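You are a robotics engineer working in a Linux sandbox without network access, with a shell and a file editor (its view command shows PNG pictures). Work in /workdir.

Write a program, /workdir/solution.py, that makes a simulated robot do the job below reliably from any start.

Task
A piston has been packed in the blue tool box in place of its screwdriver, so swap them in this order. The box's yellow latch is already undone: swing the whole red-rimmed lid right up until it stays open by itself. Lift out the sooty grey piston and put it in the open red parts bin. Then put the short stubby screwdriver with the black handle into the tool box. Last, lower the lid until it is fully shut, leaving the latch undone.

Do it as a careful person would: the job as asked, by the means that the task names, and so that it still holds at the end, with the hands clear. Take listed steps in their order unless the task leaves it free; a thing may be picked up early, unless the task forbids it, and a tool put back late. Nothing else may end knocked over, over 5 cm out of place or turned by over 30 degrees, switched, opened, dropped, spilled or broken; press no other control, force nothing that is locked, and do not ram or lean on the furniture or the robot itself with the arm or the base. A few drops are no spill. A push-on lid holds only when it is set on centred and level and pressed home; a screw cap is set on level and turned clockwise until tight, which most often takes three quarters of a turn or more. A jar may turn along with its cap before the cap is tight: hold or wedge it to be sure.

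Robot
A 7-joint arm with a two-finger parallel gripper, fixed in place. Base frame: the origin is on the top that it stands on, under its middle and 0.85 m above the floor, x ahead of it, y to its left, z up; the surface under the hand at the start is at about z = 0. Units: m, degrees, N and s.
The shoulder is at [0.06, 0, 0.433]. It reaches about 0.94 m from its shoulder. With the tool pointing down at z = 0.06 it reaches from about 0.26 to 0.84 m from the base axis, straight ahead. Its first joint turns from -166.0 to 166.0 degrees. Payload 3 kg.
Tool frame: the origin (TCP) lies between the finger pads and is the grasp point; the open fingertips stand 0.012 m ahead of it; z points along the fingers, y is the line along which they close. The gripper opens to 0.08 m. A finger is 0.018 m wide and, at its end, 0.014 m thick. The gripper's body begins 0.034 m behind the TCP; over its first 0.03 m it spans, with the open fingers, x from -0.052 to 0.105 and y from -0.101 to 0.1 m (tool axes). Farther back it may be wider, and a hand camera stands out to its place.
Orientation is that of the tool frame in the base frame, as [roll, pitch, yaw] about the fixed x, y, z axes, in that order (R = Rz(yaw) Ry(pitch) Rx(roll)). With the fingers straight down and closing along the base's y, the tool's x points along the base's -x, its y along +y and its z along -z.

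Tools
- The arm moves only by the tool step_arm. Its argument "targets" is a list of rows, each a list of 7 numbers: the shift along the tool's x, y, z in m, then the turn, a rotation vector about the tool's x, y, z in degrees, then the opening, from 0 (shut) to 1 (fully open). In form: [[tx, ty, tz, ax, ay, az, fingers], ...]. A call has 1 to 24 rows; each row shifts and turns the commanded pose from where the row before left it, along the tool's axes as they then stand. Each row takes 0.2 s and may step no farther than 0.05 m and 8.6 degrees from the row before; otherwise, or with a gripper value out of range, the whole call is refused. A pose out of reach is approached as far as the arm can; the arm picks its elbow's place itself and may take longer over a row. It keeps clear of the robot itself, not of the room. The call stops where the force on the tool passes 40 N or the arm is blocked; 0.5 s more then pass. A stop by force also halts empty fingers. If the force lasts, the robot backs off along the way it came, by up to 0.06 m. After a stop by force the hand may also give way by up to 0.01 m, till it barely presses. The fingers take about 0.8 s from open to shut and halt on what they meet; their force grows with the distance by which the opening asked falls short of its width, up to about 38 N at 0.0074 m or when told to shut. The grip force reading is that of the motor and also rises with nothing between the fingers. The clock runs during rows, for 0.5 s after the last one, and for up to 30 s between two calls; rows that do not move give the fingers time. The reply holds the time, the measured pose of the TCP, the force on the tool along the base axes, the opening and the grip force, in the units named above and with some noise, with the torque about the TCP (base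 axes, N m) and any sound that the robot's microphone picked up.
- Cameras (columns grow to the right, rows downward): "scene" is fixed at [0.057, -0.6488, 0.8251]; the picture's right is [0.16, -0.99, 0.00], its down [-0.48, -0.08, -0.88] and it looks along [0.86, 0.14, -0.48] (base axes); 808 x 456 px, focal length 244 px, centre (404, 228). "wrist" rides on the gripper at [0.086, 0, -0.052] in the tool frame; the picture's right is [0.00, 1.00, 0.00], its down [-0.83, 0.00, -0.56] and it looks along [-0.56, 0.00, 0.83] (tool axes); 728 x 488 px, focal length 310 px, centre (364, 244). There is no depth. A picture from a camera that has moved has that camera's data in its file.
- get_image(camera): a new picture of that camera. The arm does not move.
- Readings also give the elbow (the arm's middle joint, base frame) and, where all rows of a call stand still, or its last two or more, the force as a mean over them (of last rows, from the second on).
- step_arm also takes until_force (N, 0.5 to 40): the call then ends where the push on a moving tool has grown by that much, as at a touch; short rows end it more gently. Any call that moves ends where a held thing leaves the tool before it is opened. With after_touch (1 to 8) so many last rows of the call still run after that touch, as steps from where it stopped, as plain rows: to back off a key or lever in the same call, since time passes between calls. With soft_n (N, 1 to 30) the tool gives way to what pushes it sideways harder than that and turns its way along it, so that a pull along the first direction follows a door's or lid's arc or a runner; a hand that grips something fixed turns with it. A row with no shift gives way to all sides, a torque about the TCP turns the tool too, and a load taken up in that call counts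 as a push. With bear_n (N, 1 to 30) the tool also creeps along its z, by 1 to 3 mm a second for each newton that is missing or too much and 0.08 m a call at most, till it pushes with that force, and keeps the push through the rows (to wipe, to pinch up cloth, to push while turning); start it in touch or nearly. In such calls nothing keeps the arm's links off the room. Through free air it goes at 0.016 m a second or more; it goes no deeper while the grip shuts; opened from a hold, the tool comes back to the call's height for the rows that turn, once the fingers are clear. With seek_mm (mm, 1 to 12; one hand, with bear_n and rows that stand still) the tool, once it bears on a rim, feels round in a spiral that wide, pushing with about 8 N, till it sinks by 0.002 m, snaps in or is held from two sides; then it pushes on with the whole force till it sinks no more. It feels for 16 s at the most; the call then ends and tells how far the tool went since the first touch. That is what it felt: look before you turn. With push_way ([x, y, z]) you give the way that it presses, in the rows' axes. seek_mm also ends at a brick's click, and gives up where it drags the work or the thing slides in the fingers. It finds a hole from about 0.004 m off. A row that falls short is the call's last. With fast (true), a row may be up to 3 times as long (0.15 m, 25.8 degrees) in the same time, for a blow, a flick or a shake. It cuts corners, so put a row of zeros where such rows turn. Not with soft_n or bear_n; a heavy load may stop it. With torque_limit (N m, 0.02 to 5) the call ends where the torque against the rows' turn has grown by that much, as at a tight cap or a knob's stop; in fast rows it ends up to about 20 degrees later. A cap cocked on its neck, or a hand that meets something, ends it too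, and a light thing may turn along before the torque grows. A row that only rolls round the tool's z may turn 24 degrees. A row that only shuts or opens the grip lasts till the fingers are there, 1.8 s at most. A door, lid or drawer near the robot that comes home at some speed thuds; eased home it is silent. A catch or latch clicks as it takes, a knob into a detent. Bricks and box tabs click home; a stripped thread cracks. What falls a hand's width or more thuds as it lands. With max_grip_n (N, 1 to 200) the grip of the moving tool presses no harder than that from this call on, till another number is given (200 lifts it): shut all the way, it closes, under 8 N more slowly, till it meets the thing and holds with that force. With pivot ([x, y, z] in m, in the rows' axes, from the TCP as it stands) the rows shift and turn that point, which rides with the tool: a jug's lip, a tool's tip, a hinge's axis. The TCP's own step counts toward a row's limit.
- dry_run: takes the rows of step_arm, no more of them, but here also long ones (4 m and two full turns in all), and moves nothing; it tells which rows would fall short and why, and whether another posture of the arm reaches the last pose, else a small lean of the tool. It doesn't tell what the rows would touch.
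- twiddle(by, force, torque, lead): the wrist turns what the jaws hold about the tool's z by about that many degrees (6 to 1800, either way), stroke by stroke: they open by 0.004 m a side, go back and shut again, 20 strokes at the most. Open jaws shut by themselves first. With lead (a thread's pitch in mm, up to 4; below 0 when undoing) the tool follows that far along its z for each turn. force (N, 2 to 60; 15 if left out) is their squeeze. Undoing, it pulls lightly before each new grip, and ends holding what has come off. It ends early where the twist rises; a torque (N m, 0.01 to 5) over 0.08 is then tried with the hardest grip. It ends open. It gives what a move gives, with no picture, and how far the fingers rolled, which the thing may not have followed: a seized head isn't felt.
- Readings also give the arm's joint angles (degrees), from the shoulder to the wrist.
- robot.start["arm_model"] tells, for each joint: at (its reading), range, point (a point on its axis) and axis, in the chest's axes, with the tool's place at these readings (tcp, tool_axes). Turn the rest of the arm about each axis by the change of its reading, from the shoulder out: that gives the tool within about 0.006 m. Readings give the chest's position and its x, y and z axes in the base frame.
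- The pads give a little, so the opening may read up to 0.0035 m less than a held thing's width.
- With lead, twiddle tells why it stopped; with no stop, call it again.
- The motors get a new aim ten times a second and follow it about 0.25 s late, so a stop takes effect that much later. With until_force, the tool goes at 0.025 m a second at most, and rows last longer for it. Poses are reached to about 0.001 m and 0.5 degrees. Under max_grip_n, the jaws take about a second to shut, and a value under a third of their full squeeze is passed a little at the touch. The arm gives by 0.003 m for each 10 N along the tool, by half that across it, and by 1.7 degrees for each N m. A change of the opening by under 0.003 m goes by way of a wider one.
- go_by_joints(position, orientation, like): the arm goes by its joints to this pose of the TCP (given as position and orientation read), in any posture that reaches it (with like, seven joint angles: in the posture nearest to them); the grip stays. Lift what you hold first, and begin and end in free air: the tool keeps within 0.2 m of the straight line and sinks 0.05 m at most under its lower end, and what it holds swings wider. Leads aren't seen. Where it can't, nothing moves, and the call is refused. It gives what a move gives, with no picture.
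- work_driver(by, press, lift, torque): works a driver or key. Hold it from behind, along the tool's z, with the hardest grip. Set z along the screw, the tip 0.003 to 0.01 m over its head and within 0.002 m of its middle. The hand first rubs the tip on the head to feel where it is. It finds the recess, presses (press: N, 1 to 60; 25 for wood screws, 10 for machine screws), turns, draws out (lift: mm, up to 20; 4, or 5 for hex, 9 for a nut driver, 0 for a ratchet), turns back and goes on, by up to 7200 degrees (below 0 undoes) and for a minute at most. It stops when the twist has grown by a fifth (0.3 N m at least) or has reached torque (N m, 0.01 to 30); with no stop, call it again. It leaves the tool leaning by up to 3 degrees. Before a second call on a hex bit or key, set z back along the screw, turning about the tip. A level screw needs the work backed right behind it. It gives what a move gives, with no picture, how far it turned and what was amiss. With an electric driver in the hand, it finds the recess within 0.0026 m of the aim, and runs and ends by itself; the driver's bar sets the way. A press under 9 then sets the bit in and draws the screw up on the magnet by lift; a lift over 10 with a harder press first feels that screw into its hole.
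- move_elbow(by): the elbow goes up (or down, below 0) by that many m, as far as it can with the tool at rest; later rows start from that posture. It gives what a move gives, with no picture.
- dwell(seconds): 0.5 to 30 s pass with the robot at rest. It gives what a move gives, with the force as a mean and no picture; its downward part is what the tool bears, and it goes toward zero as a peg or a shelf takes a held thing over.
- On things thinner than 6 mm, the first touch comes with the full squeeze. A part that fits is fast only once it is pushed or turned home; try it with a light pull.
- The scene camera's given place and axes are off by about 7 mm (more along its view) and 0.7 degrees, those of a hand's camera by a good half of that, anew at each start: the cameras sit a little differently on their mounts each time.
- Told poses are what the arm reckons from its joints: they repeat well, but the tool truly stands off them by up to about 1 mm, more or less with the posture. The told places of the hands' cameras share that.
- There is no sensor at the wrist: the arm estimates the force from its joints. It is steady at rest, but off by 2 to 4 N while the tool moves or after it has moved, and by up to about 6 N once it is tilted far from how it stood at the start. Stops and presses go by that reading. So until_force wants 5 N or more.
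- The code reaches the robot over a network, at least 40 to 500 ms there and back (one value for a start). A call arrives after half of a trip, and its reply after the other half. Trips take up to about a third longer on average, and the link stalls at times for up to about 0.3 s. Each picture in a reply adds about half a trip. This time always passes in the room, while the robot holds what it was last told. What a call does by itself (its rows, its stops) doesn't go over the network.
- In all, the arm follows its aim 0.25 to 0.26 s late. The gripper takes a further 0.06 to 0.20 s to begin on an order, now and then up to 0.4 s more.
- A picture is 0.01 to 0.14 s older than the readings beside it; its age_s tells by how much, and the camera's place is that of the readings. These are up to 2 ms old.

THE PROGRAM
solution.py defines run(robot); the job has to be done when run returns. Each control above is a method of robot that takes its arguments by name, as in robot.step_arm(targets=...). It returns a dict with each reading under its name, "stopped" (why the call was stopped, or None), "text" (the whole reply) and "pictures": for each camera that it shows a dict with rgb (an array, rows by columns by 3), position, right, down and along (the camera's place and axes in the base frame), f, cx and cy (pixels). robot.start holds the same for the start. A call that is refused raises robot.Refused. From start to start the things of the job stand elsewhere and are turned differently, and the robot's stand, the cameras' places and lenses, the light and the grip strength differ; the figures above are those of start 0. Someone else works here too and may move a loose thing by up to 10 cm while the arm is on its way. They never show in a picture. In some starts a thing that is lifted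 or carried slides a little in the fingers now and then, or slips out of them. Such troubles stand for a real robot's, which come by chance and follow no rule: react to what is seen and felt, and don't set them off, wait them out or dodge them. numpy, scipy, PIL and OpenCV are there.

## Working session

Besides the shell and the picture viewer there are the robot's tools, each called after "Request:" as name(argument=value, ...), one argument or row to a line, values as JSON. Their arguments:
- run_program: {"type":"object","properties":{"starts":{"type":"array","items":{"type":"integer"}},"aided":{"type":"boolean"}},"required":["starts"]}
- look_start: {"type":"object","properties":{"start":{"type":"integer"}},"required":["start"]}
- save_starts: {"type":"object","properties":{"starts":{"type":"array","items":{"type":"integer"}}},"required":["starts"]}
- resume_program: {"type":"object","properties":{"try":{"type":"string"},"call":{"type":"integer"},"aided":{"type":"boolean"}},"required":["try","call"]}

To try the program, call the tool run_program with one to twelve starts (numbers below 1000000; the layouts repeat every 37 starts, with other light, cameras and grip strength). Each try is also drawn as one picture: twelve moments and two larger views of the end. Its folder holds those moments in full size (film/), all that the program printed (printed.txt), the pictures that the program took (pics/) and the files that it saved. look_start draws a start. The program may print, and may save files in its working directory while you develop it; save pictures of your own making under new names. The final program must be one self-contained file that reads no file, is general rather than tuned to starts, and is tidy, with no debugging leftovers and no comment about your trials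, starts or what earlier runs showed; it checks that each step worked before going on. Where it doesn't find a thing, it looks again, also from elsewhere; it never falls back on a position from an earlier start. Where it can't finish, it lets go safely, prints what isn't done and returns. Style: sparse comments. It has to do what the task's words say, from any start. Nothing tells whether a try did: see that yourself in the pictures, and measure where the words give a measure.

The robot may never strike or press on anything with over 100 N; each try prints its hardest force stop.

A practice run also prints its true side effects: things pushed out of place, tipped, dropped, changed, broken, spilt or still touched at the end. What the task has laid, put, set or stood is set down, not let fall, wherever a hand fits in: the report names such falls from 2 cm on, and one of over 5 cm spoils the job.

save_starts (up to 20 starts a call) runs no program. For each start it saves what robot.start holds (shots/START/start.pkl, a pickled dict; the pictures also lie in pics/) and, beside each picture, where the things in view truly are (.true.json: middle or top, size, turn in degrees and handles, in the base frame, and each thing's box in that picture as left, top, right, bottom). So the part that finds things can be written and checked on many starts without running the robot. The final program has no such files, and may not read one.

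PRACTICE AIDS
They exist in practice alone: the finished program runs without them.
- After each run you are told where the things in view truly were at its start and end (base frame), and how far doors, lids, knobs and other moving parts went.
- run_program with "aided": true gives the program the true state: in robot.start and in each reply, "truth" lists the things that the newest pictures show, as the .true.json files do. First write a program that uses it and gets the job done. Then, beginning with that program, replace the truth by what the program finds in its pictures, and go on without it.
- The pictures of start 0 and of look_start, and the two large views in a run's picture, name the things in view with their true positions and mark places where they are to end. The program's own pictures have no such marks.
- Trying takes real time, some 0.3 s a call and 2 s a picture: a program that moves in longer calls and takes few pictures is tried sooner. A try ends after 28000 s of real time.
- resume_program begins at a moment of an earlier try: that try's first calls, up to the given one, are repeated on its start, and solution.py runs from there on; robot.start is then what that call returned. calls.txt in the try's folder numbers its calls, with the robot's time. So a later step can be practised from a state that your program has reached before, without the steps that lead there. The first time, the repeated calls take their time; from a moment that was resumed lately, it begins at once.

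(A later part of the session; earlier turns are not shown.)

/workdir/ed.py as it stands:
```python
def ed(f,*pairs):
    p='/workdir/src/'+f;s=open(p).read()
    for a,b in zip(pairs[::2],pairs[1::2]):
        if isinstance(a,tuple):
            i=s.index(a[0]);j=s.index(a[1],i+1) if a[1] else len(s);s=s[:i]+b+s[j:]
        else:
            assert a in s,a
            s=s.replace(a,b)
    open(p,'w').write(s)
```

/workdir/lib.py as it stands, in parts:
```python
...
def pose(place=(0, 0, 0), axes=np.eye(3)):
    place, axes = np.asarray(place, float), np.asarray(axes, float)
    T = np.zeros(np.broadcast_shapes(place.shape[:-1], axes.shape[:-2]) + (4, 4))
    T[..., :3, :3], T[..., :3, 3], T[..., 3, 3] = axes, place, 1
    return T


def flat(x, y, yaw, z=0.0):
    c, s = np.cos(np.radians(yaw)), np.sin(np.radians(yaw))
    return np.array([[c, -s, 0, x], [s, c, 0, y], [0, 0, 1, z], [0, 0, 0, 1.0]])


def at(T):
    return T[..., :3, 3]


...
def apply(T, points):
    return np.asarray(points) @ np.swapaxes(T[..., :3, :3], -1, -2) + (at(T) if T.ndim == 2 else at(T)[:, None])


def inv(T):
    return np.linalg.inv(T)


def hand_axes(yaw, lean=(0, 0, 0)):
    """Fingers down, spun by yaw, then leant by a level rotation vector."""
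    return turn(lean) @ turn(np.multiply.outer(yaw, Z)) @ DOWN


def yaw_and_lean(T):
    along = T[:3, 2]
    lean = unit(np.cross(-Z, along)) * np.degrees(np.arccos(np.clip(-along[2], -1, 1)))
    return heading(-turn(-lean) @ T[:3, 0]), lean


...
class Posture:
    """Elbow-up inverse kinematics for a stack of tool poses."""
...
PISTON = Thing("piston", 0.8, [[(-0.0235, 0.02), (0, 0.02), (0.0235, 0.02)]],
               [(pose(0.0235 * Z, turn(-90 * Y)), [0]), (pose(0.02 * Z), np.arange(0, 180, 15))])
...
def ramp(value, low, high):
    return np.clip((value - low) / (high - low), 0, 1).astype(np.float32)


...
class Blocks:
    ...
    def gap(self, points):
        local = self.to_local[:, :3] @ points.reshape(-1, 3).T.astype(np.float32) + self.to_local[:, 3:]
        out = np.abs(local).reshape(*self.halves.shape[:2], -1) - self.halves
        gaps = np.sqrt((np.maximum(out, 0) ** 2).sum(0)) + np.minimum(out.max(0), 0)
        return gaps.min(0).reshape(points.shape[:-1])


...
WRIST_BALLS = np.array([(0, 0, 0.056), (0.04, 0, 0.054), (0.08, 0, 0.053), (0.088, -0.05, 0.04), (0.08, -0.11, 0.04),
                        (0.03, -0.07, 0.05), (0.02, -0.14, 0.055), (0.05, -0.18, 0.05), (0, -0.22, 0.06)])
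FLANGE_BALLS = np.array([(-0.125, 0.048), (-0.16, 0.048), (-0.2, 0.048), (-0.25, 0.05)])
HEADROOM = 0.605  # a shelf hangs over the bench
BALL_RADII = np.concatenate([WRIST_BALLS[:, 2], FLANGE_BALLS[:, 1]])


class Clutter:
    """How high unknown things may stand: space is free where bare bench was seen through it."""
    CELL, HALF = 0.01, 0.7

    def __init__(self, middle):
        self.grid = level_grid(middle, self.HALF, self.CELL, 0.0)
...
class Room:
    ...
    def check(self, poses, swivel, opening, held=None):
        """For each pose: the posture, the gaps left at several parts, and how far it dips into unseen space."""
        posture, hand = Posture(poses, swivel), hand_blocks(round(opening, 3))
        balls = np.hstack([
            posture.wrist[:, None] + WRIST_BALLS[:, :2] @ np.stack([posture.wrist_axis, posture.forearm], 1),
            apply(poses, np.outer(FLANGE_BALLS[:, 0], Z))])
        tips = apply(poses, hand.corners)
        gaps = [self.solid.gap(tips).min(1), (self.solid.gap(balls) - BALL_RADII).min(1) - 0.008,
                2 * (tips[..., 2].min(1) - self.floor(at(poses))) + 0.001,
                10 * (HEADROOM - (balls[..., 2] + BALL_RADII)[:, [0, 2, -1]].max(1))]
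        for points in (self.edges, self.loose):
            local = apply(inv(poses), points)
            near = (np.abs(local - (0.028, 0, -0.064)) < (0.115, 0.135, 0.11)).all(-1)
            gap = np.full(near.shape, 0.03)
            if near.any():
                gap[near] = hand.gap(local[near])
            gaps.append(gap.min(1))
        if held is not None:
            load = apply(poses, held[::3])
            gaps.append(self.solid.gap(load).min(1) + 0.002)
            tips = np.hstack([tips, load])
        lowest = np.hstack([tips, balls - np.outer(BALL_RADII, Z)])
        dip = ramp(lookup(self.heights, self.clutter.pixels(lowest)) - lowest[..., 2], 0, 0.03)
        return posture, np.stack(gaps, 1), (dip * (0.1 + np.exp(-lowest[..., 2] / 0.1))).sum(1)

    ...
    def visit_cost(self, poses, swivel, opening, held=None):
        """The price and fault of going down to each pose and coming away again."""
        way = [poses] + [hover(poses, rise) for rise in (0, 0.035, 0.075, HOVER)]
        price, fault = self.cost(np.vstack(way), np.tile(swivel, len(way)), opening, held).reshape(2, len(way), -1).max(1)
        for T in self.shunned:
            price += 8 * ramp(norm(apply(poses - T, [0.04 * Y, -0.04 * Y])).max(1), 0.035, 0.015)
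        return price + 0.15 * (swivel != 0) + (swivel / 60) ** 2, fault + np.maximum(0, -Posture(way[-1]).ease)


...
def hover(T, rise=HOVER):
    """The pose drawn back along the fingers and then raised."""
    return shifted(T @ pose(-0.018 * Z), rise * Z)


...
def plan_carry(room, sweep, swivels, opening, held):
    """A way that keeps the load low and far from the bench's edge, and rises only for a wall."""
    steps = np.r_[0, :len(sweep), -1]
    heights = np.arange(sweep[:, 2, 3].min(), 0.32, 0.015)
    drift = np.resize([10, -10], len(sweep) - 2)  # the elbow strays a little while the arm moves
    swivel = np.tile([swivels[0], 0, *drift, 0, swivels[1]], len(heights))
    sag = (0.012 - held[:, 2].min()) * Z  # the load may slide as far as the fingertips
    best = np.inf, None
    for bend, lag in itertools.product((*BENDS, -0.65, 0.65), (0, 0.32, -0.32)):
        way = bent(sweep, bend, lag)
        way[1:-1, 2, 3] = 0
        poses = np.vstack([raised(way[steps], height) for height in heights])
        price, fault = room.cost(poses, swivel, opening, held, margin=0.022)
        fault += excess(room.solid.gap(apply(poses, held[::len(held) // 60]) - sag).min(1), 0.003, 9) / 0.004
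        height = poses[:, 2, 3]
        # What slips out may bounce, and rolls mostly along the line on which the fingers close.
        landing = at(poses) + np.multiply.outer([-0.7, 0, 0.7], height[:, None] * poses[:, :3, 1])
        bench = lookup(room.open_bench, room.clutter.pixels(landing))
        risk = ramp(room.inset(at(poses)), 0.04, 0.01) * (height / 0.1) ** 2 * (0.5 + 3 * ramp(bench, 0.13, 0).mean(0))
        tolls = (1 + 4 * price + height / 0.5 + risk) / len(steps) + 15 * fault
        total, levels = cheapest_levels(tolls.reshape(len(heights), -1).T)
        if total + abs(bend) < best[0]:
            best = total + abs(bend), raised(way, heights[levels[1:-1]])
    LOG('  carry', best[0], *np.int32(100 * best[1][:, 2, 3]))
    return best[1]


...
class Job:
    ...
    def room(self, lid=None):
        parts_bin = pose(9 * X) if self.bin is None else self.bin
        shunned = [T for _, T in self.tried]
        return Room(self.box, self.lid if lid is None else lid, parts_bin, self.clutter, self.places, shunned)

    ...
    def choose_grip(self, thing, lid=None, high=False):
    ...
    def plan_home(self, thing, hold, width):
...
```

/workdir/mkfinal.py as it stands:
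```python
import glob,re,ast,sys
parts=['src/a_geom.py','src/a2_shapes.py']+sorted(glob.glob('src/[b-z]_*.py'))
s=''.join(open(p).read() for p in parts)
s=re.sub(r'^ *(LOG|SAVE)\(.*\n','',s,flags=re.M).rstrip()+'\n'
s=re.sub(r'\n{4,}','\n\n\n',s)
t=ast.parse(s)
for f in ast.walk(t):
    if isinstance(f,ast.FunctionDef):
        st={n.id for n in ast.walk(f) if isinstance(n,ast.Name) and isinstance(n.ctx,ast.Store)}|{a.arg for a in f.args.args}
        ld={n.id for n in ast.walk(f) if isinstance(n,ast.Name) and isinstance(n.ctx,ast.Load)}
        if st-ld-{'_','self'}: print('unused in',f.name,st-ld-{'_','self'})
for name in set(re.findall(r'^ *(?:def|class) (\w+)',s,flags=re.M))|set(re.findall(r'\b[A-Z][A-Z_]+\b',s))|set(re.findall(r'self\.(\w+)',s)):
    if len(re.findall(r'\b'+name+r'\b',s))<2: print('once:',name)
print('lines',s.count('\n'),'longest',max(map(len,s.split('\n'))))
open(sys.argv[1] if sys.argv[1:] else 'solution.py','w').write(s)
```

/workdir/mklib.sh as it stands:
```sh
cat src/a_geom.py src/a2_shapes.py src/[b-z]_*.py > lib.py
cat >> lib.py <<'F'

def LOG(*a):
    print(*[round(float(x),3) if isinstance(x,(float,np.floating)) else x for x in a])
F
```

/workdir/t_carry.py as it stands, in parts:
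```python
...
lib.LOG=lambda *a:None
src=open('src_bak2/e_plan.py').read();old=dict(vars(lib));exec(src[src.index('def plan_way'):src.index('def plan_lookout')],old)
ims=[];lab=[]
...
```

View /workdir/runs/065_start271/film.png

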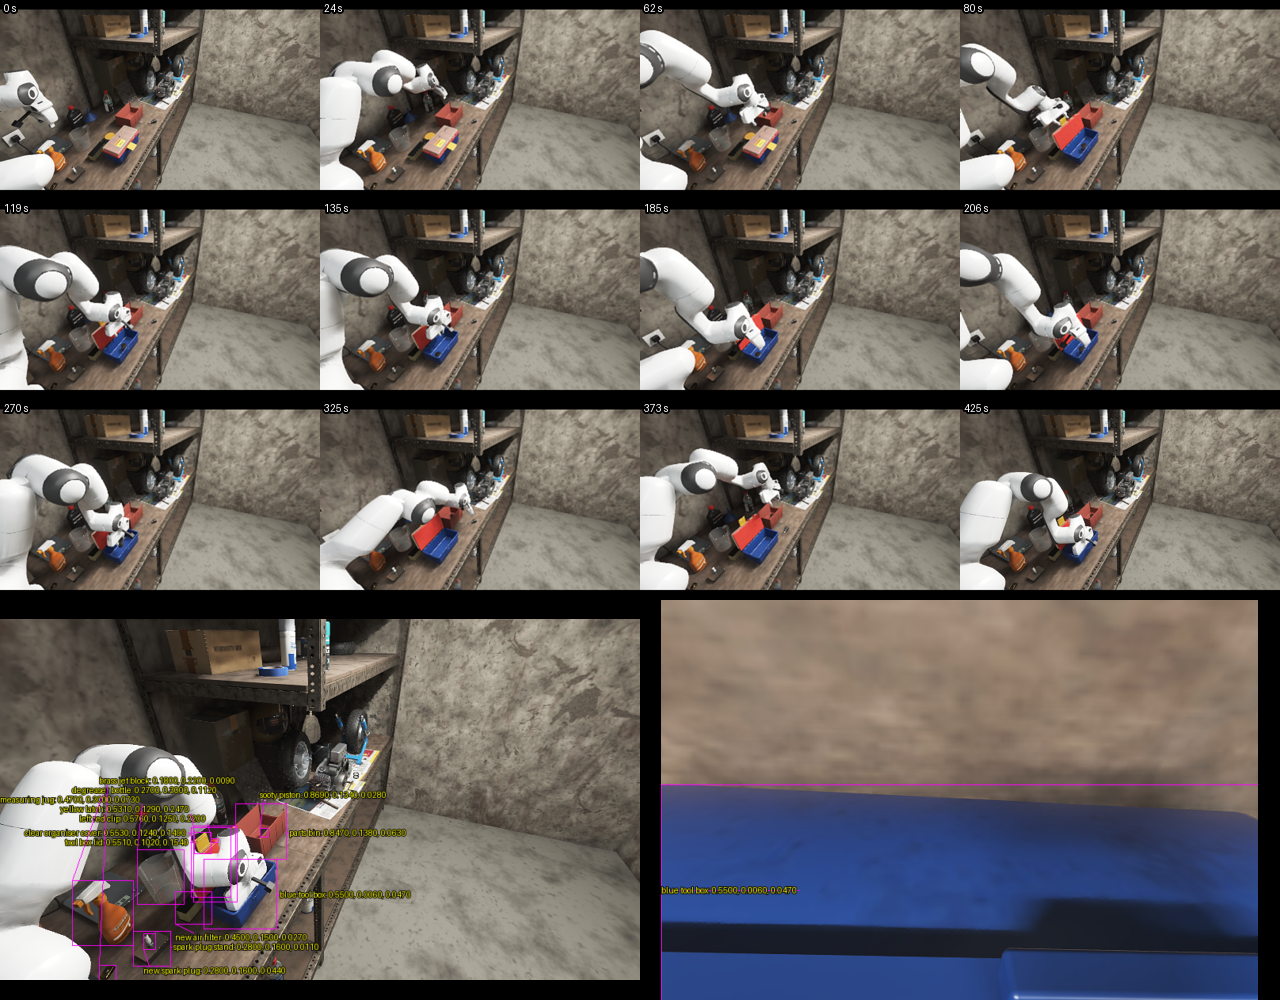

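```bash
cd /workdir && rm -rf src_bak7 && cp -r src src_bak7 && cat > e.py <<'EOF'
from ed import ed
ed('e_plan.py',
'''BALL_RADII = np.concatenate([WRIST_BALLS[:, 2], FLANGE_BALLS[:, 1]])
''','''BALL_RADII = np.concatenate([WRIST_BALLS[:, 2], FLANGE_BALLS[:, 1]])
DRIFTS = (10, -10)  # the elbow strays a little while the arm moves


def arm_balls(poses, posture):
    return np.hstack([posture.wrist[:, None] + WRIST_BALLS[:, :2] @ np.stack([posture.wrist_axis, posture.forearm], 1),
                      apply(poses, np.outer(FLANGE_BALLS[:, 0], Z))])
''',
('        balls = np.hstack([\n','        gaps = [self.solid'),'''        balls, tips = arm_balls(poses, posture), apply(poses, hand.corners)
''',
'''        for T in self.shunned:
''','''        for drift in DRIFTS:
            gaps = self.solid.gap(arm_balls(poses, Posture(poses, swivel + drift))) - BALL_RADII
            price += 1.5 * ramp(gaps.min(1), 0.012, -0.02)
        for T in self.shunned:
''',
'''    drift = np.resize([10, -10], len(sweep) - 2)  # the elbow strays a little while the arm moves
    swivel = np.tile([swivels[0], 0, *drift, 0, swivels[1]], len(heights))
''','''    swivel = np.tile([swivels[0], 0, *np.resize(DRIFTS, len(sweep) - 2), 0, swivels[1]], len(heights))
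''')
EOF
cp lib.py lib_old.py; python e.py; sh mklib.sh; cat > t.py <<'EOF'
import lib,lib_old,pickle,time,numpy as np
for L in (lib_old,lib):
  L.LOG=lambda *a:None
  print(L.__name__)
  for bx in (.55,.45):
    J=L.Job.__new__(L.Job);J.box=L.flat(bx,.002,0);J.bin=L.flat(bx+.29,.17,93);J.lid=100.;J.places={};J.tried=[]
    J.clutter=L.Clutter(L.at(J.box));J.clutter.heights[:]=0
    def rep(name,p):
        g=[(J.room().solid.gap(lib.arm_balls(p.pose[None],L.Posture(p.pose,p.swivel+d)))-L.BALL_RADII).min() for d in (-8,0,8)]
        print(bx,name,'price %.2f fault %.2f sw %.0f'%(p.price,p.fault,p.swivel),np.round(L.at(p.pose),3),round(L.yaw_and_lean(p.pose)[0]),np.round(L.yaw_and_lean(p.pose)[1][:2]),'gaps',np.round(g,3),'J6 %.0f %.0f'%tuple(L.Posture(np.array([p.pose,L.hover(p.pose)]),p.swivel).joints[:,5]))
    hold=L.inv(L.pose((0,0,.0185),L.hand_axes(0)))@L.pose((0,0,.0165))
    t=time.time()
    for k in range(3): rep('driver',J.plan_home(L.DRIVER,hold,.035))
    for dx,dy in ((0,-.01),(0,-.01),(-.03,-.02),(.03,0),(-.045,.02),(.05,-.03)):
        J.places={L.PISTON:L.flat(bx+dx,dy,0,.004)@L.PISTON.rests[0][0]}
        rep('piston',J.choose_grip(L.PISTON))
    print(time.time()-t)
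EOF
python t.py
```

```text
lib_old
0.55 driver price 0.18 fault 0.00 sw 6 [ 0.547 -0.019  0.022] 90 [-2.  3.] gaps [-0.02   0.023  0.023] J6 14 26
0.55 driver price 0.18 fault 0.00 sw 6 [ 0.549 -0.019  0.022] 90 [-2.  3.] gaps [-0.023  0.02   0.022] J6 14 26
0.55 driver price 0.19 fault 0.00 sw 6 [ 0.549 -0.019  0.023] 90 [-3.  2.] gaps [-0.017  0.025  0.025] J6 14 26
0.55 piston price 0.18 fault 0.00 sw 10 [ 0.55  -0.01   0.036] 95 [-0.  1.] gaps [-0.006  0.034  0.038] J6 14 26
0.55 piston price 0.18 fault 0.00 sw 10 [ 0.55  -0.01   0.037] 95 [-0.  0.] gaps [-0.005  0.035  0.038] J6 14 26
0.55 piston price 1.88 fault 0.00 sw 11 [ 0.52  -0.02   0.038] 94 [-0. 15.] gaps [-0.004  0.016  0.03 ] J6 30 44
0.55 piston price 2.48 fault 0.00 sw 16 [ 0.579 -0.001  0.04 ] 78 [ -5. -13.] gaps [0.024 0.024 0.024] J6 16 20
0.55 piston price 3.86 fault 0.00 sw 20 [0.506 0.019 0.039] 77 [11. 16.] gaps [-0.001  0.016  0.032] J6 29 44
0.55 piston price 4.36 fault 0.00 sw 8 [ 0.6   -0.029  0.041] 86 [-12. -18.] gaps [0.035 0.035 0.035] J6 15 17
44.70189809799194
0.45 driver price 0.21 fault 0.00 sw 8 [ 0.449 -0.019  0.023] 93 [-6.  2.] gaps [0.028 0.028 0.028] J6 14 21
0.45 driver price 0.21 fault 0.00 sw 11 [ 0.448 -0.019  0.023] 89 [-3.  3.] gaps [0.024 0.024 0.024] J6 14 22
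0.45 driver price 0.21 fault 0.00 sw 9 [ 0.447 -0.019  0.023] 88 [-5.  4.] gaps [0.027 0.027 0.027] J6 14 23
0.45 piston price 0.21 fault 0.00 sw 14 [ 0.45  -0.01   0.037] 85 [-1.  0.] gaps [0.039 0.039 0.039] J6 14 22
0.45 piston price 0.22 fault 0.00 sw 14 [ 0.45  -0.01   0.036] 93 [-1.  0.] gaps [0.039 0.039 0.039] J6 14 22
0.45 piston price 1.86 fault 0.00 sw 7 [ 0.42  -0.02   0.038] 94 [-0. 15.] gaps [-0.016  0.023  0.03 ] J6 18 35
0.45 piston price 3.70 fault 0.00 sw 37 [ 0.48  -0.     0.037] 89 [ 12. -19.] gaps [0.022 0.022 0.022] J6 14 14
0.45 piston price 3.91 fault 0.00 sw 15 [0.406 0.019 0.041] 76 [10. 15.] gaps [-0.023  0.016  0.038] J6 16 35
0.45 piston price 4.56 fault 0.00 sw 14 [ 0.5   -0.029  0.04 ] 85 [-14. -20.] gaps [0.025 0.025 0.025] J6 26 22
45.89029312133789
lib
0.55 driver price 0.21 fault 0.00 sw 11 [ 0.55  -0.019  0.022] 91 [-3.  0.] gaps [0.024 0.024 0.024] J6 16 25
0.55 driver price 0.21 fault 0.00 sw 8 [ 0.553 -0.019  0.023] 89 [-5. -2.] gaps [0.027 0.027 0.027] J6 14 22
0.55 driver price 0.20 fault 0.00 sw 6 [ 0.552 -0.019  0.023] 92 [-7. -2.] gaps [0.029 0.029 0.029] J6 14 22
0.55 piston price 0.21 fault 0.00 sw 14 [ 0.55  -0.01   0.037] 95 [-0. -1.] gaps [0.024 0.038 0.038] J6 16 26
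0.55 piston price 0.21 fault 0.00 sw 14 [ 0.55  -0.01   0.037] 91 [-1. -1.] gaps [0.024 0.038 0.038] J6 16 26
0.55 piston price 1.95 fault 0.00 sw 19 [ 0.52  -0.02   0.038] 93 [-0. 15.] gaps [0.018 0.031 0.031] J6 34 47
0.55 piston price 2.51 fault 0.00 sw 14 [ 0.579 -0.     0.04 ] 79 [ -5. -13.] gaps [0.025 0.025 0.025] J6 14 18
0.55 piston price 3.95 fault 0.00 sw 28 [0.506 0.019 0.04 ] 77 [11. 16.] gaps [0.017 0.033 0.037] J6 33 46
0.55 piston price 4.36 fault 0.00 sw 8 [ 0.6   -0.029  0.041] 86 [-12. -18.] gaps [0.035 0.035 0.035] J6 15 17
49.53355169296265
0.45 driver price 0.21 fault 0.00 sw 10 [ 0.448 -0.019  0.023] 92 [-4.  3.] gaps [0.026 0.026 0.026] J6 14 22
0.45 driver price 0.21 fault 0.00 sw 11 [ 0.448 -0.019  0.023] 89 [-3.  3.] gaps [0.024 0.024 0.024] J6 14 22
0.45 driver price 0.21 fault 0.00 sw 10 [ 0.448 -0.019  0.023] 92 [-3.  4.] gaps [0.025 0.025 0.025] J6 14 23
0.45 piston price 0.21 fault 0.00 sw 14 [ 0.45  -0.01   0.037] 85 [-1.  0.] gaps [0.039 0.039 0.039] J6 14 22
0.45 piston price 0.21 fault 0.00 sw 14 [ 0.45  -0.01   0.037] 96 [-1.  0.] gaps [0.039 0.039 0.039] J6 14 22
0.45 piston price 1.91 fault 0.00 sw 15 [ 0.42  -0.02   0.038] 94 [-0. 15.] gaps [0.024 0.031 0.031] J6 23 38
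0.45 piston price 3.70 fault 0.00 sw 37 [ 0.48  -0.     0.037] 89 [ 12. -19.] gaps [0.022 0.022 0.022] J6 14 14
0.45 piston price 4.04 fault 0.00 sw 23 [0.406 0.019 0.042] 76 [ 9. 14.] gaps [0.021 0.036 0.036] J6 22 37
0.45 piston price 4.56 fault 0.00 sw 14 [ 0.5   -0.029  0.04 ] 85 [-14. -20.] gaps [0.025 0.025 0.025] J6 26 22
45.084396839141846
```

```bash
cd /workdir && python mkfinal.py | tail -1
```

```text
lines 1688 longest 130
```

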